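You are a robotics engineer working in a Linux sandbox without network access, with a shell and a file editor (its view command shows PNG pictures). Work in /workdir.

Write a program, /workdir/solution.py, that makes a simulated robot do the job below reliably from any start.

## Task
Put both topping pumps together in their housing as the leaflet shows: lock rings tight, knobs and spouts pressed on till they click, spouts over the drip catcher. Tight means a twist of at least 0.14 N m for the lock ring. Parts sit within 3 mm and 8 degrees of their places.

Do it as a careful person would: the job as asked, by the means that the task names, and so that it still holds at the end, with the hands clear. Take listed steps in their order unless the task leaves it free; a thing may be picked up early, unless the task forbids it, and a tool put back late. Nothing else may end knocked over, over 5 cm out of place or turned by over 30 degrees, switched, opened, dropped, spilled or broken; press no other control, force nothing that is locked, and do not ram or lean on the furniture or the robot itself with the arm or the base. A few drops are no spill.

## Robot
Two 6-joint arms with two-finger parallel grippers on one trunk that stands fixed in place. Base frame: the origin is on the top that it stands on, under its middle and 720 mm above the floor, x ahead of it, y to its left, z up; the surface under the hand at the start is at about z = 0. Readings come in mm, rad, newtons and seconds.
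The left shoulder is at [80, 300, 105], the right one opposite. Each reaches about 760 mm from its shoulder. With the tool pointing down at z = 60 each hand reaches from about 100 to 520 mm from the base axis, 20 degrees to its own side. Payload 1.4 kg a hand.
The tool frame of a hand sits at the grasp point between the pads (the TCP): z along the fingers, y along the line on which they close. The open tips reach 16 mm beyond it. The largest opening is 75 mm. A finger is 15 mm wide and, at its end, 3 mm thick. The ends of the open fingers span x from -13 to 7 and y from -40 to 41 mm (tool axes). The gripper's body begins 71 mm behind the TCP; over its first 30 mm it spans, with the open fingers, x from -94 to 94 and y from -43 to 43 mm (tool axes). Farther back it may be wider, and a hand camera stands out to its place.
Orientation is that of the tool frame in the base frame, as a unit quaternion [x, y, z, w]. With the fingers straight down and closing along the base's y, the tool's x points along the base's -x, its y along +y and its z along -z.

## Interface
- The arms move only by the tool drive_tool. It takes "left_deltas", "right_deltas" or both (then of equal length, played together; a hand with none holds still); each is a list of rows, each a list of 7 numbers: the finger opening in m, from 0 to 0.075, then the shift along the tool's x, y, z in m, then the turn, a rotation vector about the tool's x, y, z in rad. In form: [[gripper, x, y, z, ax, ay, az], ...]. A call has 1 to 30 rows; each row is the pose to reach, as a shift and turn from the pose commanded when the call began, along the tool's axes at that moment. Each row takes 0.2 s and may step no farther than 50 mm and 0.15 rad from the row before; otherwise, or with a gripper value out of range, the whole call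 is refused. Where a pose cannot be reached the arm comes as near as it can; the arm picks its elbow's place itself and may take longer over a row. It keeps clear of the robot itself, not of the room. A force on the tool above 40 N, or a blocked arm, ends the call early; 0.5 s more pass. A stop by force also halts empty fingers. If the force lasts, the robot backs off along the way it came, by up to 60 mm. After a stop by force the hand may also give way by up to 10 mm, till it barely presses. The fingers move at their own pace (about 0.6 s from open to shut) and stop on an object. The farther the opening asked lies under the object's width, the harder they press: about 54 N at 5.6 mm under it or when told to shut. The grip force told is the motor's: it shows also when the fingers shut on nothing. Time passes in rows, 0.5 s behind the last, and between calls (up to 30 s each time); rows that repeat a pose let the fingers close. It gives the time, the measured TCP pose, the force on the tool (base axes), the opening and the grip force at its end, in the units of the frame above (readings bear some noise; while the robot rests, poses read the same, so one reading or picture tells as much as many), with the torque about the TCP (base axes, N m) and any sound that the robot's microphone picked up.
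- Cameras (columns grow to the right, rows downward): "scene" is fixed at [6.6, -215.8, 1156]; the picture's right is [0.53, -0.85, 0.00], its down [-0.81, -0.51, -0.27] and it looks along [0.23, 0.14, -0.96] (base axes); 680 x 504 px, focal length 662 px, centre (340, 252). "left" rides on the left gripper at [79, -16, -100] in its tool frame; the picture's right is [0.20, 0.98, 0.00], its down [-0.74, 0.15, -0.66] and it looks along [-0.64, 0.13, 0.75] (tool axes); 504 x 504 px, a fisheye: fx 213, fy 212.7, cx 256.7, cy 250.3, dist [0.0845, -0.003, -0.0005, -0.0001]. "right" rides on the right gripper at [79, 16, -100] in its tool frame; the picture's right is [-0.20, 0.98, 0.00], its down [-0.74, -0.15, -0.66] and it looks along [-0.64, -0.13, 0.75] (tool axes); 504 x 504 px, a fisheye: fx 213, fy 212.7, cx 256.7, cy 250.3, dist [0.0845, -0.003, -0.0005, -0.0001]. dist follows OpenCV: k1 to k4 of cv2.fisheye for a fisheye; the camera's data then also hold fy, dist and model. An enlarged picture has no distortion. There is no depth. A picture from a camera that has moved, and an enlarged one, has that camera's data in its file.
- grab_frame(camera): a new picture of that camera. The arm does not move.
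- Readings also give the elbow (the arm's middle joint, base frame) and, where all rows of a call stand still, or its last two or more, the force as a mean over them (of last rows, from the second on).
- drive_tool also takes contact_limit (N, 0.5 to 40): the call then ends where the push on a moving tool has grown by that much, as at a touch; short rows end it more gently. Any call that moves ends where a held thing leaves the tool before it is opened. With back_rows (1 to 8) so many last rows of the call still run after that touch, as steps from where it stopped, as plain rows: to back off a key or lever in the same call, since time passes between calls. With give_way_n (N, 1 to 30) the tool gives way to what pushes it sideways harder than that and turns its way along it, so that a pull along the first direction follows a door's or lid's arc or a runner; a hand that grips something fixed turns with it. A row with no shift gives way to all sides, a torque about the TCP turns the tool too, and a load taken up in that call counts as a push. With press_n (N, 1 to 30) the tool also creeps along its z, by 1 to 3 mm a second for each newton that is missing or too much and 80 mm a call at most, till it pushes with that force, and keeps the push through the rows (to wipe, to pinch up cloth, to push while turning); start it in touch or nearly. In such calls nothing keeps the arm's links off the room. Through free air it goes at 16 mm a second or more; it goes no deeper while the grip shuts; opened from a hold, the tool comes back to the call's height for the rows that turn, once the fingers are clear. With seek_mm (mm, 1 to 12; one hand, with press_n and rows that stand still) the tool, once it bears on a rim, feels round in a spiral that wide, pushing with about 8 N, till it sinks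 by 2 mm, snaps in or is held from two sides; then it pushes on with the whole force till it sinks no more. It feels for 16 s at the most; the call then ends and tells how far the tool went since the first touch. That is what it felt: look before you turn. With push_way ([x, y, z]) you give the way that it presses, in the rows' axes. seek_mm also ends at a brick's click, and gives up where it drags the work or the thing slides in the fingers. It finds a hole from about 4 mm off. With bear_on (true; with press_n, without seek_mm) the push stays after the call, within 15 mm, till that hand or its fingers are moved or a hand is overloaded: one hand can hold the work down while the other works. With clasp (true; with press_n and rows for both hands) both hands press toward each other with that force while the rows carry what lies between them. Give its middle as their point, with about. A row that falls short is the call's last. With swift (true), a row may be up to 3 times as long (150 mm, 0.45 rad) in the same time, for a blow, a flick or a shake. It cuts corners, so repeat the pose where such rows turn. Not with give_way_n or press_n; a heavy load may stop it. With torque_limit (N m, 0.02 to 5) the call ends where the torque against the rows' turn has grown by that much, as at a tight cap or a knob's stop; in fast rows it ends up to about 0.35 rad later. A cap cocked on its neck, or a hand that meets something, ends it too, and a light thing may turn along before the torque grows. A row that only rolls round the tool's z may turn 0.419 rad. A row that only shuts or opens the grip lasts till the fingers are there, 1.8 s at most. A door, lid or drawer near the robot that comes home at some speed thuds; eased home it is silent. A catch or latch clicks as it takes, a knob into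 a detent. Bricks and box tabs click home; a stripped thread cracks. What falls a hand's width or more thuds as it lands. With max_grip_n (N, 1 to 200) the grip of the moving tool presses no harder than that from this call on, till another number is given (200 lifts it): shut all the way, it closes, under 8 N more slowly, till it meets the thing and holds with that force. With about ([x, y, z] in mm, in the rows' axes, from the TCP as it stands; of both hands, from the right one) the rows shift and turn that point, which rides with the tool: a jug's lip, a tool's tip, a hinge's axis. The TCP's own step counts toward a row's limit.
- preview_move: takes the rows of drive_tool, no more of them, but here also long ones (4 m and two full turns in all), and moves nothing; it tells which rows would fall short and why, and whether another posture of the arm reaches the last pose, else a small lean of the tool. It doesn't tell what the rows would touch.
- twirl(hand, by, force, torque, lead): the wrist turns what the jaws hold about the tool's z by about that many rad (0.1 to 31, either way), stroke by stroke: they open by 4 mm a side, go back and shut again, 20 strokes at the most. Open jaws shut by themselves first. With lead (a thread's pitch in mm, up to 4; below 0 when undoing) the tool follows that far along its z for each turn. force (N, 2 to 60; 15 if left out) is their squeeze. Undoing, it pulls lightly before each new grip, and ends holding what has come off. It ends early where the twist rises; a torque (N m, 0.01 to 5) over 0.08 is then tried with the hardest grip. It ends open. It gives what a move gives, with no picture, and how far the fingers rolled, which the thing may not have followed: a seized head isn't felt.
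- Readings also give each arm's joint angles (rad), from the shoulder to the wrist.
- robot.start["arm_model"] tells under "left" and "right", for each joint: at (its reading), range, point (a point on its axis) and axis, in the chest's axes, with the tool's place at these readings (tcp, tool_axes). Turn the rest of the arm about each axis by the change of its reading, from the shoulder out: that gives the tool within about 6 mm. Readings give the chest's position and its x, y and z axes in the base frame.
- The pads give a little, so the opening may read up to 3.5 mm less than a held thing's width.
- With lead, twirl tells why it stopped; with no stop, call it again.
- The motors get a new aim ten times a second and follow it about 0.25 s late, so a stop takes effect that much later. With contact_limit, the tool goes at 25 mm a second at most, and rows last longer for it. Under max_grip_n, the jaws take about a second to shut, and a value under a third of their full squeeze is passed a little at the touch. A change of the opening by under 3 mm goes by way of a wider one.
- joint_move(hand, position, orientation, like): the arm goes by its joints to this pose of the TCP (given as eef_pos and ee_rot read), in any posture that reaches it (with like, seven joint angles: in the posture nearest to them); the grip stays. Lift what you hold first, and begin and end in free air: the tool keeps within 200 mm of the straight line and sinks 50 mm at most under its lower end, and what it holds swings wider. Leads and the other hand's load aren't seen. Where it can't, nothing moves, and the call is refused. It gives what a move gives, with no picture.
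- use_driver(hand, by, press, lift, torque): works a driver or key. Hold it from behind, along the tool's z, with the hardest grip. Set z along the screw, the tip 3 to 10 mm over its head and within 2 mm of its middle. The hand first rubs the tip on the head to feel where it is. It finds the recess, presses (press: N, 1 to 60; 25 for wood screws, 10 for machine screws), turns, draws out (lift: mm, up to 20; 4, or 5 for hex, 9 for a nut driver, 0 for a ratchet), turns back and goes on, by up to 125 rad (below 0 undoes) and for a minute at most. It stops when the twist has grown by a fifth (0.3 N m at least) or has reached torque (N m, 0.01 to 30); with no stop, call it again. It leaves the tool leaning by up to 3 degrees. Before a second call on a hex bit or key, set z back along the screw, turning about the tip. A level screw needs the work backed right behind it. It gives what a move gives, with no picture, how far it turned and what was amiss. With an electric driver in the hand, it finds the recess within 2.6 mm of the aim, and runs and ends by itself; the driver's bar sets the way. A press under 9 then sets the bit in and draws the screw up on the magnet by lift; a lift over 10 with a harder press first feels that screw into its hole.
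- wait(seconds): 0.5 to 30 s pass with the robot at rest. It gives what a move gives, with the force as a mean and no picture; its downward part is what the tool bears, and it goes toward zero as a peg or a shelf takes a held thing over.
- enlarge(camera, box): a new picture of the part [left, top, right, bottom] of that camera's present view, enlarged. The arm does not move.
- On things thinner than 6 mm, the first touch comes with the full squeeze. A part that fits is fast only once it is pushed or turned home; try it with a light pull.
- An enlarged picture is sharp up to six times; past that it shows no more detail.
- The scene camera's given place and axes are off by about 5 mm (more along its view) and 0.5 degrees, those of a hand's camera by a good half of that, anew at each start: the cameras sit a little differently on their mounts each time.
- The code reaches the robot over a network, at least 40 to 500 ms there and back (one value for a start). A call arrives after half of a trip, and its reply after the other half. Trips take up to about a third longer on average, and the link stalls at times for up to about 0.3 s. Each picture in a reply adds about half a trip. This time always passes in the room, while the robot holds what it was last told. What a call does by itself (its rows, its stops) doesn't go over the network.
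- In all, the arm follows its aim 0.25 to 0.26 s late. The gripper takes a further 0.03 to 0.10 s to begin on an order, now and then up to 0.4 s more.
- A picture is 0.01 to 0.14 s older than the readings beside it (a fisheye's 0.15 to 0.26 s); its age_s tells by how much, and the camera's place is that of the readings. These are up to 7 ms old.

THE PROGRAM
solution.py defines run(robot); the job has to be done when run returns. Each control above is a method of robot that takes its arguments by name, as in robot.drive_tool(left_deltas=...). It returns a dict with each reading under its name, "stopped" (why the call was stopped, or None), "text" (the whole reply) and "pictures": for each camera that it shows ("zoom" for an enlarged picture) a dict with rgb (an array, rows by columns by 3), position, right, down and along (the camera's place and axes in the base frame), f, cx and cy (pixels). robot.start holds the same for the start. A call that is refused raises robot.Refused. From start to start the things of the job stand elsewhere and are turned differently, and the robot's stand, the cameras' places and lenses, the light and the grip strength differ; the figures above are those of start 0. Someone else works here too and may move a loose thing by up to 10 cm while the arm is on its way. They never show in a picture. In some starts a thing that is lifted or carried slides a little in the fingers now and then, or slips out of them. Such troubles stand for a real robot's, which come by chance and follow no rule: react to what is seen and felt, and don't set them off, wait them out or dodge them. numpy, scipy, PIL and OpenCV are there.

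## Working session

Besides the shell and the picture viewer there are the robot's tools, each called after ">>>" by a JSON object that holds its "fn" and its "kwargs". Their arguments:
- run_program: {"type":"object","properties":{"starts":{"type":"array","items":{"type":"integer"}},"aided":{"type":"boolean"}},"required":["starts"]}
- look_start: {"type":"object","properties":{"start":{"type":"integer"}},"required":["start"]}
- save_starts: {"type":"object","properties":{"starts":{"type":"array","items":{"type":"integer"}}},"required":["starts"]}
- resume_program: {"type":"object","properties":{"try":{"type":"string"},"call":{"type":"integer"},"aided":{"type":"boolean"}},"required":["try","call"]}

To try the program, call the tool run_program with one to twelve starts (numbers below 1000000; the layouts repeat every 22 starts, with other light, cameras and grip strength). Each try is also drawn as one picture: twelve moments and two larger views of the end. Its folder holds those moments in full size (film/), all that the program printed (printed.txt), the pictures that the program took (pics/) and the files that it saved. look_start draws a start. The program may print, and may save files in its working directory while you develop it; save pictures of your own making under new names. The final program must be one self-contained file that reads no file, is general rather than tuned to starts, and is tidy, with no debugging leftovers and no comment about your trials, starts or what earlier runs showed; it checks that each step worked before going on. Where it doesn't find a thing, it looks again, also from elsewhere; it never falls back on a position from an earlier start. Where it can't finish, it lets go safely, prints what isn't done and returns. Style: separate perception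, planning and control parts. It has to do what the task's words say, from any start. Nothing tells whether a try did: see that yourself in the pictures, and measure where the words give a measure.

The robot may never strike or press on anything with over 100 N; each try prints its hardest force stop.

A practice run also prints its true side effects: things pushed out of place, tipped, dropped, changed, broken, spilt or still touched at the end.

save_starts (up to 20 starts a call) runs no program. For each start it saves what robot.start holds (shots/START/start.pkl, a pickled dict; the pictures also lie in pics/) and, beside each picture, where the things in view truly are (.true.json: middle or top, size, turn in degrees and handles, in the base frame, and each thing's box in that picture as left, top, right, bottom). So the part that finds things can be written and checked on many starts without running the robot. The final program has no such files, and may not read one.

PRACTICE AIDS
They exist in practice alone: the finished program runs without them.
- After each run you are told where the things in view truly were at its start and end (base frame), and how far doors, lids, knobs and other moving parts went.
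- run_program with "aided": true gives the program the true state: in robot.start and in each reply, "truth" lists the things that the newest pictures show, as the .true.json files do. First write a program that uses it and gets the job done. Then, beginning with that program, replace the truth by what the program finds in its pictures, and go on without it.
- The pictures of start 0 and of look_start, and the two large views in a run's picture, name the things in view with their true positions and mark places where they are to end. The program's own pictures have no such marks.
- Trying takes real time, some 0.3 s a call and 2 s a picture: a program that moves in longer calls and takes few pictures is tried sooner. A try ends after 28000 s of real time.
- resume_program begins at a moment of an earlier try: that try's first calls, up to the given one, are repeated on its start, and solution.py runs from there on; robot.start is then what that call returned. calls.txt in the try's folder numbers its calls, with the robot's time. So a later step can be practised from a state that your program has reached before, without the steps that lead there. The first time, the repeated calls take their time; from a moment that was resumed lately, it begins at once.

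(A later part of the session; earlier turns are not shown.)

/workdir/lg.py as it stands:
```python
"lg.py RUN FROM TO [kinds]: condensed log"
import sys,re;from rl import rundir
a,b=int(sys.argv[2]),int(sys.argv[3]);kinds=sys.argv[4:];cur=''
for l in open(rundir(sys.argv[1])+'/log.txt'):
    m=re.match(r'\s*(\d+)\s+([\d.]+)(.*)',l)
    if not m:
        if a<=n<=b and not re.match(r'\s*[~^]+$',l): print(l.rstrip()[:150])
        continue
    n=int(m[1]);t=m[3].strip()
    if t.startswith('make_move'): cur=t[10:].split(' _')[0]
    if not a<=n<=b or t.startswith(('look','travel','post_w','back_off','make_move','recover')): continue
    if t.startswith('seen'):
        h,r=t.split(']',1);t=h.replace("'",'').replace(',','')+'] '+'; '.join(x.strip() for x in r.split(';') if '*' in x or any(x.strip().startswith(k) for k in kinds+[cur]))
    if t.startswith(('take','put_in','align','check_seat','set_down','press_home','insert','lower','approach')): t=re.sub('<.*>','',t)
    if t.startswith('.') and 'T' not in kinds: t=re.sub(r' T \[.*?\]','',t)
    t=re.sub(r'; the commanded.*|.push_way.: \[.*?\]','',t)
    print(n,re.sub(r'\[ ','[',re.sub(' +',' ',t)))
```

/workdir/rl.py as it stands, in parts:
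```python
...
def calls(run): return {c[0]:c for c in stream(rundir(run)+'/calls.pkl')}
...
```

```bash
cd /workdir && ls runs | tail -12; for r in runs/016_* runs/015_* runs/014_*; do echo $r; grep "torque_limit\|max_grip" $r/log.txt | sed 's/  */ /g; s/; the commanded.*//' | cut -c1-200 | tail -34; done 2>/dev/null | head -90
```

```text
015_start0
015_start1
015_start10
015_start3
016_start53
016_start55
016_start58
016_start64
017_start44
017_start61
017_start75
017_start80
runs/016_start53
 45 70.8 . r 1 {'max_grip_n': 35} [ 416.9 -547.7 93.1] F [-0.2 -0.2 0.3] T [0.02, 0.03, 0.02] w 2.6 
 72 104.1 . r 1 {'max_grip_n': 50} [ 369.5 -397.1 113.8] F [ 0.1 -0.4 0.2] T [0.06, -0.03, -0.01] w 32.3 
 102 151.0 . r 1 {'max_grip_n': 20} [245.4 83. 69. ] F [-0.4 -1.2 -0.4] T [-0.02, 0.0, 0.01] w 23.3 
 128 183.2 . r 1 {'max_grip_n': 35} [ 487.6 -615.6 65.9] F [-0.4 0.3 -0.2] T [0.04, -0.01, 0.0] w 8.9 
 151 218.9 . r 1 {'max_grip_n': 35} [ 64.1 -128.3 20. ] F [-0.3 0.2 0.6] T [0.03, -0.04, 0.01] w 46.0 
 316 435.9 . r 1 {'max_grip_n': 10} [ 353.7 -277. 146.4] F [-0.2 0.2 -0.1] T [-0.01, -0.01, -0.05] w 46.5 
 317 445.4 . r 30 {'torque_limit': 0.22} [ 354.4 -275.8 144.8] F [-1.3 -0.6 0.2] T [0.14, -0.11, 0.09] w 46.3 
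 318 448.0 . r 10 {'torque_limit': 0.22} [ 354.1 -277.5 144.7] F [-1.1 -0.6 0.9] T [0.09, -0.17, -0.02] w 46.3 
 322 458.3 . r 1 {'max_grip_n': 10} [ 353.6 -278.4 147.9] F [-0.5 0.1 -0.3] T [0.03, -0.03, 0.02] w 46.5 
 323 467.3 . r 30 {'torque_limit': 0.22} [ 353.2 -275.4 146.3] F [-0.8 -0.7 2.2] T [0.0, 0.06, 0.1] w 46.5 
 324 470.0 . r 10 {'torque_limit': 0.22} [ 354.3 -275.1 146.7] F [-1.9 -0.9 0.8] T [0.03, -0.23, 0.01] w 46.5 
 328 480.3 . r 1 {'max_grip_n': 10} [ 354. -278. 147.7] F [ 0. -0.2 0.1] T [0.01, -0.08, -0.01] w 46.2 
 329 488.6 . r 30 {'torque_limit': 0.22} [ 353.7 -275.8 146.1] F [-0.4 -0.5 1.2] T [0.04, 0.04, 0.02] w 46.2 
 330 491.2 . r 10 {'torque_limit': 0.22} [ 354.3 -275.8 146.3] F [ 0. -1.3 1.4] T [0.0, -0.19, 0.02] w 46.2 
 334 501.5 . r 1 {'max_grip_n': 10} [ 353.2 -277.3 148.8] F [-0.7 -0.4 -0.4] T [-0.02, -0.02, 0.03] w 45.1 
 335 508.9 . r 30 {'torque_limit': 0.22} [ 353.4 -276.2 147. ] F [ 0.1 -1.3 3.3] T [0.08, -0.04, 0.23] w 45.2 
 336 510.4 . r 10 {'torque_limit': 0.22} [ 355.3 -280.1 147.4] F [-0.9 -0.1 0.4] T [-0.06, -0.1, -0.08] w 46.5 stopped in row 5 (right hand): the torque grew by the amount asked
 340 519.2 . r 1 {'max_grip_n': 10} [ 352.7 -275.3 147.8] F [0.1 0.1 0.3] T [0.01, -0.05, 0.01] w 45.2 
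 341 520.5 . r 30 {'torque_limit': 0.22} [ 352.7 -275.2 147.6] F [-2.1 0. 0.1] T [0.02, -0.14, -0.06] w 45.1 stopped in row 3 (right hand): the torque grew by the amount asked
 355 555.3 . r 1 {'max_grip_n': 54} [ 344.4 -540.4 31.3] F [ 0.7 -0.2 0.5] T [0.01, -0.01, 0.01] w 15.5 
 381 592.4 . l 1 {'max_grip_n': 54} [114.8 84.7 19.7] F [-0.2 0.7 1.4] T [-0.02, 0.0, 0.01] w 10.7 
 390 612.4 . r 1 {'max_grip_n': 54} [152. -48.7 20.1] F [ 0. -0.5 0.5] T [-0.05, 0.02, 0.01] w 15.6 
 413 648.2 . r 1 {'max_grip_n': 54} [ 114. -121.4 23.8] F [-1.2 -1.4 2.7] T [-0.06, 0.02, 0.0] w 9.5 
 487 741.3 . r 1 {'max_grip_n': 50.0} [ 353.7 -279.9 138.9] F [ 0.3 -0.2 0.4] T [-0.01, -0.01, -0.02] w 45.6 
 488 742.6 . r 30 {'torque_limit': 0.35} [ 351.5 -276.6 138.8] F [-1.9 1.3 -0.5] T [-0.08, -0.03, -0.15] w 45.1 stopped in row 4 (right hand): the torque grew by the amount asked
 497 758.4 . r 1 {'max_grip_n': 50.0} [ 352.8 -278.4 138.5] F [-1.7 -0.1 -0.5] T [0.03, -0.14, -0.02] w 45.5 
 498 760.0 . r 30 {'torque_limit': 0.55} [ 352.5 -277.1 138.3] F [ 0. 1.5 -0.9] T [-0.1, -0.01, 0.05] w 44.6 stopped in row 5 (right hand): the torque grew by the amount asked
 507 775.8 . r 1 {'max_grip_n': 50.0} [ 352.9 -279.4 138. ] F [-0.8 0.1 -0.3] T [0.0, 0.0, -0.01] w 45.8 
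 508 778.0 . r 30 {'torque_limit': 0.9} [ 352.1 -277.3 138.2] F [-0.9 0. -0.6] T [-0.01, -0.07, 0.06] w 44.9 stopped in row 5 (right hand): the torque grew by the amount asked
runs/016_start55
 43 74.4 . r 1 {'max_grip_n': 35} [ 362.6 -453.1 96.1] F [ 0.1 -0.1 -0.1] T [-0.02, 0.04, 0.0] w 2.6 
 80 124.3 . l 1 {'max_grip_n': 50} [512.9 265.8 93.9] F [0.3 0.8 0.4] T [0.02, 0.05, 0.01] w 61.7 
 135 188.0 . r 1 {'max_grip_n': 20} [ 385.8 -285.2 70.8] F [ 0.4 -0.2 0.3] T [0.01, 0.04, 0.02] w 23.4 
 156 213.7 . r 1 {'max_grip_n': 35} [281.9 78.8 85.2] F [-0.2 -0.2 0.1] T [-0.01, 0.02, -0.01] w 8.8 
 181 239.9 . r 1 {'max_grip_n': 35} [446.9 -34.4 26.5] F [-0. -0.1 0.1] T [0.01, -0.01, 0.01] w 45.8 
 330 391.9 . r 1 {'max_grip_n': 10} [ 350.8 -173.9 151.8] F [-0.3 -0. 0.1] T [0.04, -0.05, 0.02] w 45.4 
 331 398.6 . r 30 {'torque_limit': 0.22} [ 350.9 -174.5 149.5] F [-0.8 0.1 1.9] T [-0.06, -0.05, 0.02] w 45.4 
 332 402.9 . r 19 {'torque_limit': 0.22} [ 351.4 -174.8 149. ] F [0.9 0.4 2.9] T [-0.04, -0.03, 0.08] w 45.4 
 337 414.5 . r 1 {'max_grip_n': 10} [ 351.1 -174.6 150.8] F [-0.8 -0.1 0.1] T [0.02, -0.13, 0.0] w 46.6 
 338 421.1 . r 30 {'torque_limit': 0.22} [ 350.8 -174.1 148.8] F [2.3 0.6 4.2] T [0.0, 0.06, 0.06] w 46.4 
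 339 425.5 . r 19 {'torque_limit': 0.22} [ 351.5 -174.2 148.1] F [1.3 0.7 0.2] T [0.0, -0.18, 0.02] w 46.4 
 344 437.1 . r 1 {'max_grip_n': 10} [ 351.1 -174.9 151. ] F [-0.6 -0.2 -0.4] T [-0.08, 0.03, 0.02] w 46.3 
 345 444.5 . r 30 {'torque_limit': 0.22} [ 350.4 -174.3 148.9] F [0.8 1.1 4.1] T [-0.12, 0.02, 0.08] w 46.3 
 346 448.9 . r 19 {'torque_limit': 0.22} [ 351.5 -174.2 148.3] F [1.5 0.7 3.9] T [-0.08, 0.15, 0.02] w 46.3 
 351 460.4 . r 1 {'max_grip_n': 10} [ 350.6 -174.2 150.7] F [-0.1 0.1 0.2] T [-0.07, 0.02, -0.03] w 45.8 
 352 463.4 . r 30 {'torque_limit': 0.22} [ 351.7 -173.7 150.2] F [-1.9 0.8 0. ] T [-0.06, 0.09, -0.05] w 45.9 stopped in row 10 (right hand): the torque grew by the amount asked
 356 469.0 . r 1 {'max_grip_n': 10} [ 350.5 -174.4 150.8] F [0. 0.5 0.5] T [-0.04, 0.01, -0.04] w 45.5 
 357 478.0 . r 30 {'torque_limit': 0.22} [ 350. -173.3 146.6] F [2. 0.9 2.5] T [0.07, 0.05, 0.22] w 46.7 
 358 484.0 . r 19 {'torque_limit': 0.22} [ 351.4 -171.5 146.5] F [0.7 0.6 2.3] T [-0.03, 0.13, 0.27] w 46.7 
 363 495.5 . r 1 {'max_grip_n': np.float64(16.126105674500092)} [ 350.8 -174.2 151.4] F [-0.2 -0. 0. ] T [-0.01, 0.0, -0.03] w 45.7 
 364 497.0 . r 30 {'torque_limit': 0.22} [ 350.9 -174.1 151.3] F [ 0.2 0.8 -0.3] T [-0.04, -0.01, -0.04] w 45.7 stopped in row 5 (right hand): the torque grew by the amount asked
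 374 522.4 . l 1 {'max_grip_n': 54} [400.2 71.6 32. ] F [ 1.5 -0.9 2.3] T [-0.01, 0.5, 0.13] w 18.1 
 386 538.9 . l 1 {'max_grip_n': 54} [373.6 100.8 30.5] F [-0.1 -0.1 0.3] T [-0.03, 0.0, 0.01] w 15.5 
 508 677.1 . r 1 {'max_grip_n': 50.0} [ 351.3 -171.6 144.4] F [0.1 0.2 0.1] T [0.07, -0.04, -0.01] w 44.8 
 509 678.3 . r 30 {'torque_limit': 0.35} [ 351.4 -171.8 144.5] F [ 0.2 -0.2 0.7] T [0.06, -0.11, 0.07] w 44.8 stopped in row 3 (right hand): the torque grew by the amount asked
 518 695.2 . r 1 {'max_grip_n': 50.0} [ 352.8 -174. 143.4] F [-0.9 -0.4 -0.2] T [0.06, -0.03, 0.03] w 45.3 
 519 696.5 . r 30 {'torque_limit': 0.55} [ 352.9 -173.9 143.4] F [ 0.3 0.9 -0.1] T [-0.03, 0.05, 0.12] w 45.4 stopped in row 4 (right hand): the torque grew by the amount asked
 528 713.2 . r 1 {'max_grip_n': 50.0} [ 352.6 -173.6 143.6] F [-0.9 0.1 -0.1] T [0.04, -0.05, -0.06] w 44.7 
 529 718.3 . r 30 {'torque_limit': 0.9} [ 365.5 -146.1 146.9] F [-0.1 0.4 0.5] T [0.07, -0.03, -0.04] w 0.1 stopped in row 19 (right hand): the held thing left the tool
runs/016_start58
 68 105.2 . l 1 {'max_grip_n': 50} [427.4 270.8 115.2] F [-0.8 -0.3 -0.2] T [-0.03, -0.04, 0.03] w 32.2 
 95 141.1 . r 1 {'max_grip_n': 20} [145.5 78.1 63.3] F [ 0. -0.1 0.3] T [-0.08, 0.05, -0.02] w 23.5 
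 114 165.9 . l 1 {'max_grip_n': 35} [296.6 305.1 76.4] F [ 0.8 -0.4 0.9] T [-0.03, 0.04, -0.02] w 9.0 
 132 189.2 . l 1 {'max_grip_n': 35} [488.3 374.6 17.2] F [0.6 0.2 0.2] T [0.0, 0.02, -0.03] w 45.6 
 434 551.0 . l 1 {'max_grip_n': 10} [241.6 31.9 150.2] F [ 0.2 -0.1 0.4] T [0.05, 0.01, 0.04] w 46.2 
 435 560.9 . l 30 {'torque_limit': 0.22} [244.9 33.7 148.5] F [-1.3 -0.2 1.4] T [-0.03, -0.12, 0.03] w 46.2 
 436 562.9 . l 7 {'torque_limit': 0.22} [245.3 33.4 148.5] F [-0.8 0.6 0.9] T [-0.15, -0.13, 0.04] w 46.2 
 440 572.7 . l 1 {'max_grip_n': 10} [242.7 31.9 149.9] F [ 0.3 -0.5 0.7] T [0.04, -0.01, 0.0] w 46.5 
 441 583.3 . l 30 {'torque_limit': 0.22} [245.6 33.5 148. ] F [-0.1 -1.1 1.5] T [-0.03, -0.14, 0.0] w 46.5 
 442 585.4 . l 7 {'torque_limit': 0.22} [246.1 32.8 148. ] F [-1.5 1.5 0.1] T [-0.14, -0.13, 0.01] w 46.5 
 446 595.2 . l 1 {'max_grip_n': 10} [242.4 31.1 149.4] F [ 0.1 -0.2 0.7] T [-0.04, -0.03, -0.05] w 46.4 
 447 603.5 . l 30 {'torque_limit': 0.22} [245.3 33.5 147.4] F [-0.5 0.8 0.3] T [-0.04, -0.12, 0.08] w 46.0 
 448 605.5 . l 7 {'torque_limit': 0.22} [245.9 33.1 147.8] F [-0.4 0.4 0.7] T [-0.06, -0.12, 0.07] w 45.6 
 452 615.3 . l 1 {'max_grip_n': 10} [242.9 31.5 151.2] F [0.1 0.1 0.3] T [-0.09, -0.05, 0.0] w 45.9 
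 453 623.1 . l 30 {'torque_limit': 0.22} [245.5 33.3 149.1] F [-0.7 1. 0.4] T [-0.11, -0.11, 0.01] w 46.0 
 454 625.2 . l 7 {'torque_limit': 0.22} [245.9 32.7 148.8] F [-2.3 2.7 0.7] T [-0.24, -0.14, 0.0] w 46.0 
 458 634.5 . l 1 {'max_grip_n': 10} [243.4 31.7 150.2] F [ 0.1 -0.2 0.5] T [-0.04, -0.03, 0.03] w 46.4 
 459 639.6 . l 30 {'torque_limit': 0.22} [244.8 31.3 148.1] F [ 0.2 0.7 -1.3] T [0.0, 0.04, -0.06] w 46.2 stopped in row 15 (left hand): the torque grew by the amount asked
 463 646.8 . l 1 {'max_grip_n': 10} [241.7 31.9 150.9] F [-0.1 0.4 0.3] T [-0.02, 0.02, -0.02] w 46.2 
 464 648.2 . l 30 {'torque_limit': 0.22} [244.2 34.1 150.6] F [-1.1 1.3 0.9] T [0.06, 0.03, -0.15] w 46.6 stopped in row 4 (left hand): the torque grew by the amount asked
 474 671.7 . r 1 {'max_grip_n': 54} [157.2 -71.6 22.4] F [-0.5 -0.3 -0.1] T [0.02, -0.02, -0.02] w 15.4 
 501 711.0 . l 1 {'max_grip_n': 54} [ 163.7 -101.9 30.5] F [ 0.9 -0.6 1. ] T [-0.01, 0.04, -0.04] w 0.2 
 516 742.1 . l 1 {'max_grip_n': 54} [ 153.1 -104.9 33. ] F [ 0.6 -0.3 1.7] T [-0.03, 0.07, 0.0] w 0.0 
 528 760.5 . l 1 {'max_grip_n': 54} [ 147.7 -104.9 28.7] F [ 1. -1.3 0.4] T [0.02, 0.08, 0.0] w 9.5 
 553 800.5 . r 1 {'max_grip_n': 35} [ 169.2 -397.4 24.3] F [-0.9 0.2 1.2] T [-0.05, -0.1, 0.01] w 38.4 
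 628 914.6 . r 1 {'max_grip_n': 35} [ 365.3 -360.7 20.8] F [-0.7 0.2 -0.2] T [0.06, -0.02, 0.04] w 0.2 
 637 929.5 . r 1 {'max_grip_n': 35} [ 367.4 -366.9 20.1] F [-1. -0.2 0. ] T [0.0, 0.02, 0.0] w 0.0 
 646 943.6 . r 1 {'max_grip_n': 35} [ 365. -364.5 19. ] F [-0.4 -0.1 -0.2] T [0.02, 0.01, -0.01] w 0.4 
 653 961.3 . l 1 {'max_grip_n': 50.0} [243. 32.9 145.7] F [-0.1 0. 0.1] T [-0.01, -0.05, 0.0] w 45.1 
```

```bash
cd /workdir && python3 - <<'E'
from rl import *
import sol
from scipy.spatial.transform import Rotation as R
np.set_printoptions(suppress=True,precision=2,linewidth=200)
C=calls('017:80')
for n in (386,387,388,406,407,408,411,412,413,416,417,426,427,471,472):
    c=C[n];r=c[3];d=np.array(c[2].get('right_deltas',[[0]*7]))
    print(n,len(d),'z',R.from_quat(r['right_ee_rot']).as_matrix()[:,2],'last',d[-1][1:4]*1000,d[-1][4:],r['right_grasp_force'],np.array(r['right_joint angles']))
print(C[412][3]['text'][:1500])
E
ls runs/017_start80 runs/017_start80/film | head -70 | tr '\n' ' '
```

```text
386 1 z [-0.2   0.42 -0.88] last [-0.  0.  0.] [0. 0. 0.] 16.9 [ 0.76  0.57  0.    0.96  1.44  1.11 -1.22]
387 30 z [ 0.33 -0.09 -0.94] last [3.75 6.59 7.41] [0.96 0.07 2.15] 16.2 [0.89 0.58 0.   0.94 1.48 1.89 1.2 ]
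388 2 z [ 0.33 -0.09 -0.94] last [-2.08  1.12 -6.32] [-0.03 -0.    0.01] 16.6 [0.88 0.58 0.   0.94 1.48 1.89 1.2 ]
406 1 z [-0.21  0.42 -0.88] last [0. 0. 0.] [-0. -0. -0.] 15.9 [ 0.76  0.57  0.    0.96  1.45  1.11 -1.22]
407 30 z [ 0.34 -0.09 -0.94] last [3.53 6.38 7.8 ] [0.96 0.08 2.15] 17.2 [0.88 0.58 0.   0.93 1.48 1.89 1.2 ]
408 2 z [ 0.34 -0.09 -0.94] last [-7.01  0.05 -6.75] [-0.03 -0.01  0.02] 17.6 [0.87 0.57 0.   0.94 1.47 1.89 1.2 ]
411 1 z [-0.21  0.42 -0.88] last [ 0. -0.  0.] [ 0. -0.  0.] 17.1 [ 0.75  0.57  0.    0.97  1.45  1.1  -1.22]
412 30 z [ 0.36 -0.12 -0.93] last [2.66 6.3  8.01] [0.96 0.08 2.15] 17.0 [0.87 0.59 0.   0.93 1.48 1.93 1.18]
413 2 z [ 0.36 -0.13 -0.92] last [-13.    -1.82  -1.1 ] [-0.01 -0.04 -0.  ] 16.7 [0.87 0.59 0.   0.92 1.48 1.94 1.17]
416 1 z [-0.21  0.42 -0.88] last [0. 0. 0.] [0. 0. 0.] 17.0 [ 0.76  0.57  0.    0.96  1.46  1.11 -1.22]
417 30 z [ 0.32  0.36 -0.88] last [2.54 6.61 8.78] [0.96 0.08 2.15] 0.0 [0.82 0.39 0.   1.26 0.98 1.56 0.07]
426 1 z [-0.24  0.42 -0.88] last [ 0. -0.  0.] [-0. -0.  0.] 16.0 [ 0.76  0.58  0.    0.97  1.47  1.08 -1.31]
427 30 z [ 0.17  0.49 -0.85] last [4.69 5.99 8.39] [0.95 0.08 2.16] 0.0 [ 0.8   0.39  0.    1.28  0.97  1.35 -0.28]
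471 1 z [-0.24  0.42 -0.88] last [0. 0. 0.] [-0.  0.  0.] 34.5 [ 0.76  0.58  0.    0.97  1.47  1.08 -1.3 ]
472 30 z [ 0.11  0.52 -0.85] last [2.62 5.65 6.87] [1.01 0.08 2.27] 31.3 [ 0.79  0.41  0.    1.24  1.    1.28 -0.41]
time_s: 544.9
left_eef_pos: [357.5, 141.1, 166.5]
left_ee_rot: [-0.55, 0.657, -0.397, -0.329]
left_ft_force: [-0.6, 1.0, 0.2]
left_ft_torque: [0.0, 0.0, 0.0]
left_width: 73.9
left_grasp_force: 0.0
left_joint angles: [-0.028, 0.192, 0.0, 1.958, 1.033, 0.489, 1.342]
left_elbow: [132.6, 299.7, 363.8]
right_eef_pos: [350.2, 14.1, 153.7]
right_ee_rot: [0.162, 0.968, -0.032, 0.19]
right_ft_force: [2.8, -1.3, 3.1]
right_ft_torque: [0.12, 0.0, 0.2]
right_width: 43.2
right_grasp_force: 17.0
right_joint angles: [0.873, 0.59, 0.0, 0.927, 1.478, 1.93, 1.178]
right_elbow: [168.1, -171.9, 323.2]
right joints allow a turn about the tool's z of: [0.698, -0.349]
chest position: [-0.2, -0.1, 104.9]
chest axes: [[1.0, 0.0, 0.0], [0.0, 1.0, 0.0], [0.0, 0.0, 1.0]]
runs/017_start80: calls.pkl calls.txt ck111.pkl ck126.pkl ck167.pkl ck191.pkl ck213.pkl ck237.pkl ck266.pkl ck288.pkl ck320.pkl ck350.pkl ck36.pkl ck381.pkl ck420.pkl ck430.pkl ck439.pkl ck448.pkl ck457.pkl ck466.pkl ck49.pkl ck61.pkl ck82.pkl film film.png log.txt pics printed.txt solution.py views.pkl  runs/017_start80/film: 00_0s.png 01_24s.png 02_68s.png 03_95s.png 04_125s.png 05_157s.png 06_210s.png 07_266s.png 08_331s.png 09_408s.png 10_558s.png 11_670s.png 
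```

```bash
cd /workdir && python3 lg.py 017:61 118 215 | grep -v "^[0-9]* seen.\{200,\}" | cut -c1-200 | head -90
```

```text
121 -> search False
121 plan <jar right from [405. -322. 58.] to [345. -86. 12.] w58.0 g[0. 0. 86.] gz[0. 0.3 -0.9] tilt 20/20> 0.2s
122 . l 23 [433.1 88.5 229.8] F [-1.9 -1.5 -1.5] w 75.0
122 take 
122 approach 
123 . r 20 [399.1 -326.9 144.7] F [1.4 -0.9 -0.5] w 74.9
124 seen [r20] jar [0.8 3.3 -0.3] 6/6
125 . r 6 [415.6 -325.7 97.4] F [0.6 -0.1 0.2] w 74.9
126 seen [r12] jar [0.8 3.3 -0.3] 6/6
127 . r 3 [415.5 -325.7 93.4] F [0.7 -0.4 0.6] w 74.9
128 seen [r12] jar [0.8 3.3 -0.3] 6/6
129 . r 1 {'max_grip_n': 35} [415.5 -325.4 93.5] F [0.3 -0.5 0. ] w 57.5
130 . r 6 [414.8 -325.3 134.3] F [-0.7 0.3 -1. ] w 57.5
130 put_in jar -1
131 . r 14 [354.6 -84.5 183.5] F [0.3 0. -1.5] w 57.5
131 insert 80.0 -1.5
131 lower 80.0 -1.5 _
131 align 80.0
134 seen [s12 l6 r22] *jar [0.7 -0.4 0.2] 1/0; jar [0.8 2.9 -0.3] 6/6
135 . r 3 [355.1 -83.3 179.2] F [-1.3 -1.6 -2.8] w 57.5
138 seen [s12 l5 r22] *jar [2. -0.7 -0.2] 1/0
139 . r 8 [356.4 -80.4 157.9] F [1.4 0.4 -0.3] w 57.5
140 . r 9 [356.1 -80. 121.7] F [-1. -0.4 10.9] w 57.5
140 -> lower 23.416035395743094
141 . r 8 [357. -80.4 178.5] F [-0.9 -0.7 -2.2] w 57.5
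141 lower 80.0 -1.5 _
141 align 80.0
144 seen [s11 l5 r21] *jar [3.3 -0.9 -1.1] 2/1
145 . r 3 [353.7 -83.1 180.4] F [-0.3 -1.9 -0.7] w 57.5
148 seen [s12 l5 r24] *jar [3.3 -0.4 -0.7] 0/1
149 . r 7 [353.1 -83.1 168.1] F [0.6 1.2 4.1] w 57.5
149 -> lower 69.31544481004651
150 . r 4 [353.3 -83.7 181.3] F [-0.8 -1.5 -2.5] w 57.5
150 lower 80.0 -1.5 _
150 align 80.0
153 seen [s12 l5 r24] *jar [4.2 -0.3 -1. ] 1/1
154 . r 7 [354.7 -82.2 167.6] F [0.5 1.3 4.1] w 57.5
155 . r 1 {'press_n': 5, 'seek_mm': 5, } [360. -81.8 162.5] F [1.3 0.9 5.4] w 57.5 stopped in row 1 (right hand): it sank and bears again, or is held from two sides
156 . r 9 [371.9 -79.3 131.6] F [-1.1 -0.5 10.7] w 57.5
156 -> lower 31.783378031063563
157 . r 8 [372.5 -80.9 181. ] F [-1.4 -0.8 -1. ] w 57.5
157 lower 80.0 -1.5 _
157 align 80.0
160 seen [s11 l5 r15] *jar [19.5 -1.2 -10.3] 6/30
161 . r 5 [354.8 -82.9 179.1] F [-0.6 0. -2.2] w 57.5
164 seen [s10 l7 r20] *jar [17. -0.6 -13.3] 0/36
165 . r 7 [352.6 -80.3 159.2] F [1.1 0.8 -0.2] w 57.5
166 . r 9 [365.1 -75.6 130.5] F [0.2 -0.9 11.8] w 57.5
166 -> lower 29.988674538761003
167 . r 8 [364.7 -76.9 182. ] F [-1.3 -1.5 -2.7] w 57.5
167 lower 80.0 -1.5 _
167 align 80.0
170 seen [s10 l5 r19] *jar [19.4 -1. -14.5] 5/37
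171 . r 4 [352.9 -81.9 180.5] F [-0.5 -0.5 -1.3] w 57.5
174 seen [s10 l5 r22] *jar [19.3 -1.7 -15.4] 0/42
175 . r 7 [352.7 -84. 158.7] F [0.5 0.8 -1. ] w 57.5
176 . r 9 [364.5 -79.3 129.1] F [-0.3 -1. 11.7] w 57.5
176 -> lower 29.11389308399049
177 . r 8 [365.3 -81.4 181.3] F [-0.9 -1. -1.1] w 57.5
177 SETBACK it didn't go in
177 plan <jar right from [344. -84. 143.] to [345. -86. 12.] w57.5 g[-0.4 -1.8 86.2] gz[-0. 0.3 -0.9] tilt 20/20> 0.1s
177 put_in jar -1
178 . r 4 [353.2 -82.6 180.4] F [0.7 1. -0.4] w 57.5
178 insert 80.0 -1.5
178 lower 80.0 -1.5 _
178 align 80.0
181 seen [s10 l4 r21] *jar [19.3 -1.5 -16.8] 0/45
182 . r 7 [353.9 -81.7 158.7] F [1.1 0.9 0.1] w 57.5
183 . r 9 [363.3 -78.8 127.6] F [-0.3 -1.1 10.9] w 57.5
183 -> lower 27.69842059589338
184 . r 8 [364. -80.1 181.3] F [-0.6 0.6 -0.6] w 57.5
184 lower 80.0 -1.5 _
184 align 80.0
187 seen [s11 l6 r17] *jar [22. -0.5 -18.2] 5/45
188 . r 4 [352.8 -83.1 180.6] F [-0.1 -1.6 -1.3] w 57.5
191 seen [s11 l4 r18] *jar [20.1 -1.9 -19.9] 0/49
192 . r 7 [354.1 -81.3 158.7] F [0.9 1.9 -1.3] w 57.5
193 . r 9 [365.2 -76.8 124.5] F [1.1 0.2 9.7] w 57.5
193 -> lower 24.47147827252732
194 . r 8 [366.1 -78.7 181.1] F [-2.2 -1.3 -1.9] w 57.5
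194 lower 80.0 -1.5 _
194 align 80.0
197 seen [s11 l5 r19] *jar [23.3 0.2 -20.3] 5/50
198 . r 4 [353.5 -83.6 180.1] F [-0.7 -1. -2.5] w 57.5
201 seen [s11 l4 r18] *jar [21.4 -1.3 -21.9] 0/55
202 . r 7 [355.2 -81.5 159.1] F [1. -0.7 -0.4] w 57.5
203 . r 9 [362.1 -78.6 122.2] F [-0.3 -1.2 9.2] w 57.5
203 -> lower 22.165778631866957
204 . r 8 [362.4 -78.7 181.4] F [-1.9 -2.2 -3.2] w 57.5
204 lower 80.0 -1.5 _
```

```bash
cd /workdir && cat evalnet.py; cat train.py; ls -la data | awk '{s+=$5} END {print s/1e6, NR}'; ls data | grep ^r | tr '\n' ' '; free -m | head -2
```

```text
import sys,nn,numpy as np,pickle,cv2
from kps import CLS
net=nn.Net(np.load(sys.argv[1]));d=pickle.load(open('data/val.pkl','rb'))[::2];R=[];fp=0
for j,L in d:
    D=nn.detect(net,cv2.imdecode(np.frombuffer(j,'u1'),1)[...,::-1].copy(),.3)
    for l in L[(L[:,4]>0)&(L[:,3]<1.6)&(abs(L[:,1:3]-96)<88).all(1)]:
        m=D[D[:,0]==l[0]];e=np.linalg.norm(m[:,1:3]-l[1:3],axis=1);R.append((l[0],e.min() if len(e) else 99))
    for m in D: l=L[L[:,0]==m[0]];fp+=not(np.linalg.norm(l[:,1:3]-m[1:3],axis=1)<6).any()
a=sum(nn.step(net,[cv2.imdecode(np.frombuffer(j,'u1'),1)[...,::-1].copy()],[L],train=False) for j,L in d);print((a[1]/a[0]).round(3),np.exp(a[2]/a[0]).round(3),(a[3]/a[0]).round(3),end=' ')
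R=np.array(R);ok=R[:,1]<5;print('recall',ok.mean().round(3),'median',np.median(R[ok,1]).round(3),'fp/pic',fp/len(d))
if len(sys.argv)>2: print('; '.join(f"{c} {ok[R[:,0]==i].mean():.2f} {np.median(R[ok&(R[:,0]==i),1]):.2f}" for i,c in enumerate(CLS)))
import os,sys,time,glob,pickle,mmap,numpy as np,cv2,nn
cv2.setNumThreads(0)
out,secs,lr0,nproc=sys.argv[1],float(sys.argv[2]),float(sys.argv[3]),int(sys.argv[4]);start=sys.argv[5] if len(sys.argv)>5 else None;REAL=float(os.environ.get('REAL',0))
sh=np.frombuffer(mmap.mmap(-1,nn.NP*12),'f4').reshape(3,-1);Wt,M,V2=sh
if start: Wt[:]=np.load(start)
else: nn.init(Wt,np.random.default_rng(0))
me=0
for i in range(1,nproc):
    if os.fork()==0: me=i;break
rng=np.random.default_rng();U=rng.uniform;NOISE=rng.normal(size=(400,400,3)).astype('f4');NOISE=NOISE*.7+NOISE[...,:1]*.5
def source(pat):
    pool=[]
    while 1:
        while len(pool)<5000:
            fs=glob.glob(pat)
            try: d=pickle.load(open(fs[rng.integers(len(fs))],'rb'));pool+=[d[i] for i in rng.permutation(len(d))[:max(1,len(d)//3)]]
            except Exception: pass
        i=rng.integers(len(pool));pool[i],pool[-1]=pool[-1],pool[i];j,L=pool.pop();yield cv2.cvtColor(cv2.imdecode(np.frombuffer(j,'u1'),1),cv2.COLOR_BGR2RGB),L.copy()
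AUG=float(os.environ.get('AUG',1))
def aug(im,L,real=False):
    if real:
        s=np.exp(rng.normal(0,.15)) if U()<.5 else 1;a=U(0,7) if s!=1 else 0;A=s*np.array([[np.cos(a),-np.sin(a)],[np.sin(a),np.cos(a)]]);w=(L[:,4]>0)/L[:,3]**2;hw=np.array(im.shape[1::-1])
        c=L[rng.choice(len(L),p=w/w.sum()),1:3]+U(-70,70,2) if w.sum() and U()<.8 else U(0,1,2)*hw;c=np.clip(c,96,hw-96).round();t=96-A@c
        im=cv2.warpAffine(im,np.c_[A,t],(192,192),flags=cv2.INTER_CUBIC if s!=1 else cv2.INTER_NEAREST);L[:,1:3]=L[:,1:3]@A.T+t;L[:,3]/=s;L=L[(abs(L[:,1:3]-95.5)<np.where(L[:,4:5]>0,99,130)).all(1)]
    for k in(0,1):
        if U()<.5: im=cv2.flip(im,1-k);L[:,1+k]=191-L[:,1+k]
    if U()<.5: im=cv2.transpose(im);L[:,1:3]=L[:,[2,1]]
    if U()>AUG: return im,L
    s=U(.75,1.25);im=cv2.transform(im.astype('f4'),(np.exp(rng.normal(0,.035,3)+rng.normal(0,.1))[:,None]*(s*np.eye(3)+(1-s)/3)))
    if U()<(.2 if real else .7): im=cv2.GaussianBlur(im,(0,0),U(.3,1.15))
    if U()<(.3 if real else .9): y,x=rng.integers(0,208,2);im=cv2.scaleAdd(NOISE[y:y+192,x:x+192],U(0,2)**2,im)
    if not real and U()<.8: a=U(.2,1.3);im=cv2.addWeighted(im,1+a,cv2.GaussianBlur(im,(0,0),U(.8,1.6)),-a,0)
    return cv2.convertScaleAbs(cv2.max(im,(0,0,0,0))),L
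E=lambda k,d:float(os.environ.get(k,d))
class Soap:
    def __init__(s,w): s.m=np.zeros_like(w);s.v=np.zeros_like(w);s.C=[np.zeros((n,n),'f4') for n in w.shape];s.Q=None;s.t=0;s.next=5;s.n=0
    def __call__(s,g):
        s.t+=1
        for C,h in zip(s.C,(g,g.T)): C*=.993;C+=h@h.T
        if s.t>=s.next:
            s.next=s.t+min(100,s.t//2+2);Q=[np.linalg.eigh(C+1e-12*np.eye(len(C),dtype='f4'))[1] for C in s.C]
            if s.Q: s.v=((Q[0].T@s.Q[0])**2)@s.v@((s.Q[1].T@Q[1])**2)
            s.Q=Q
        s.m*=B1;s.m+=(1-B1)*g
        if not s.Q: return 0*g
        A,B=s.Q;r=A.T@g@B;s.v*=.985;s.v+=.015*r*r;s.n+=1
        return A@((A.T@s.m@B)/(np.sqrt(s.v/(1-.985**s.n))+1e-7))@B.T
HOM=E('HOM',.15);AUX=E('AUX',.5);B1=E('B1',.9);nn.WO,nn.WS=E('WO',1),E('WS',1);nn.WX=E('WX',0);WD=E('WD',.02);NB=int(E('NB',3))
S=source('data/s*.pkl');R=source('data/r*.pkl');loc=Wt.copy();net=nn.Net(loc);t0=tl=time.time();it=0;acc=0;upd=np.zeros(nn.NP,'f4');UP=nn.split(upd);gn=None;opt=[Soap(np.vstack(p)) for p in UP];shared=Soap(np.zeros((97,4),'f4'))
ema=Wt.copy();LRX=1
while (x:=(time.time()-t0)/secs)<1:
    loc[:]=Wt;net.gf[:]=0;nn.AUX=AUX*max(.1,1-1.5*x);nb=NB+int(NB*x)
    for b in range(nb): net.track=max(1/(it+1),.03)*(b==0);B=[aug(*next(R),True) if U()<REAL else aug(*next(S)) for i in range(2)];acc=acc+nn.step(net,*zip(*B))
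    net.mu[-1]=net.mu[-2];MU=[np.tile(m,sp[0]**2).astype('f4') for m,sp in zip(net.mu,nn.SPEC)]
    for (w,b),m in zip(net.G,MU): w-=m[:,None]*b
    g=net.gf;g/=nb;n=np.linalg.norm(g);it+=1
    if not np.isfinite(n): continue
    gn=n if gn is None else .95*gn+.05*min(n,2*gn);g*=min(1,1.5*gn/n);lr=np.float32(LRX*lr0*min(1,it/60)*min(1,(1-x)/.85+.005))
    for i,((w,b),m) in enumerate(zip(UP,MU)):
        G=np.vstack(net.G[i]);u=opt[i](G)
        if i==len(UP)-1: u=.5*u+.5*np.tile(shared(G.reshape(97,-1,4).sum(1)),nn.K)
        u*=(256/len(w))**.5;w[:]=u[:-1]+WD*net.P[i][0];b[:]=u[-1]-m@w-net.lev[i]*np.maximum(0,1-net.rate[i]/HOM)*4
    Wt-=lr*upd
    if me==0: ema+=max(.003,4/(it+4))*(Wt-ema)
    if it%50==1: REAL,LRX=map(float,open('ctl.txt').read().split())
    if me==0 and time.time()-tl>min(secs/10.3,300):
        tl=time.time();print(f'{tl-t0:.0f}s it {it} heat {acc[1]/acc[0]:.3f} err {np.exp(acc[2]/acc[0]):.3f} scale {acc[3]/acc[0]:.3f} aux {acc[4]/acc[0]:.3f} gn {gn:.1f} w {np.linalg.norm(Wt):.0f}',flush=True);acc=0;np.save(out,Wt);np.save('ema.npy',ema)
if me==0: np.save(out,Wt)
1287.86 95
r011_start0.pkl r011_start1.pkl r011_start3.pkl r011_start4.pkl r012_start10.pkl r012_start3.pkl r012_start6.pkl r012_start9.pkl r013_start10.pkl r013_start3.pkl r013_start6.pkl r013_start9.pkl r014_start10.pkl r016_start53.pkl r016_start55.pkl r016_start58.pkl r016_start64.pkl r017_start44.pkl r017_start61.pkl r017_start75.pkl r017_start80.pkl                total        used        free      shared  buff/cache   available
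Mem:            3984        1050        1657          15        1526        2934
```

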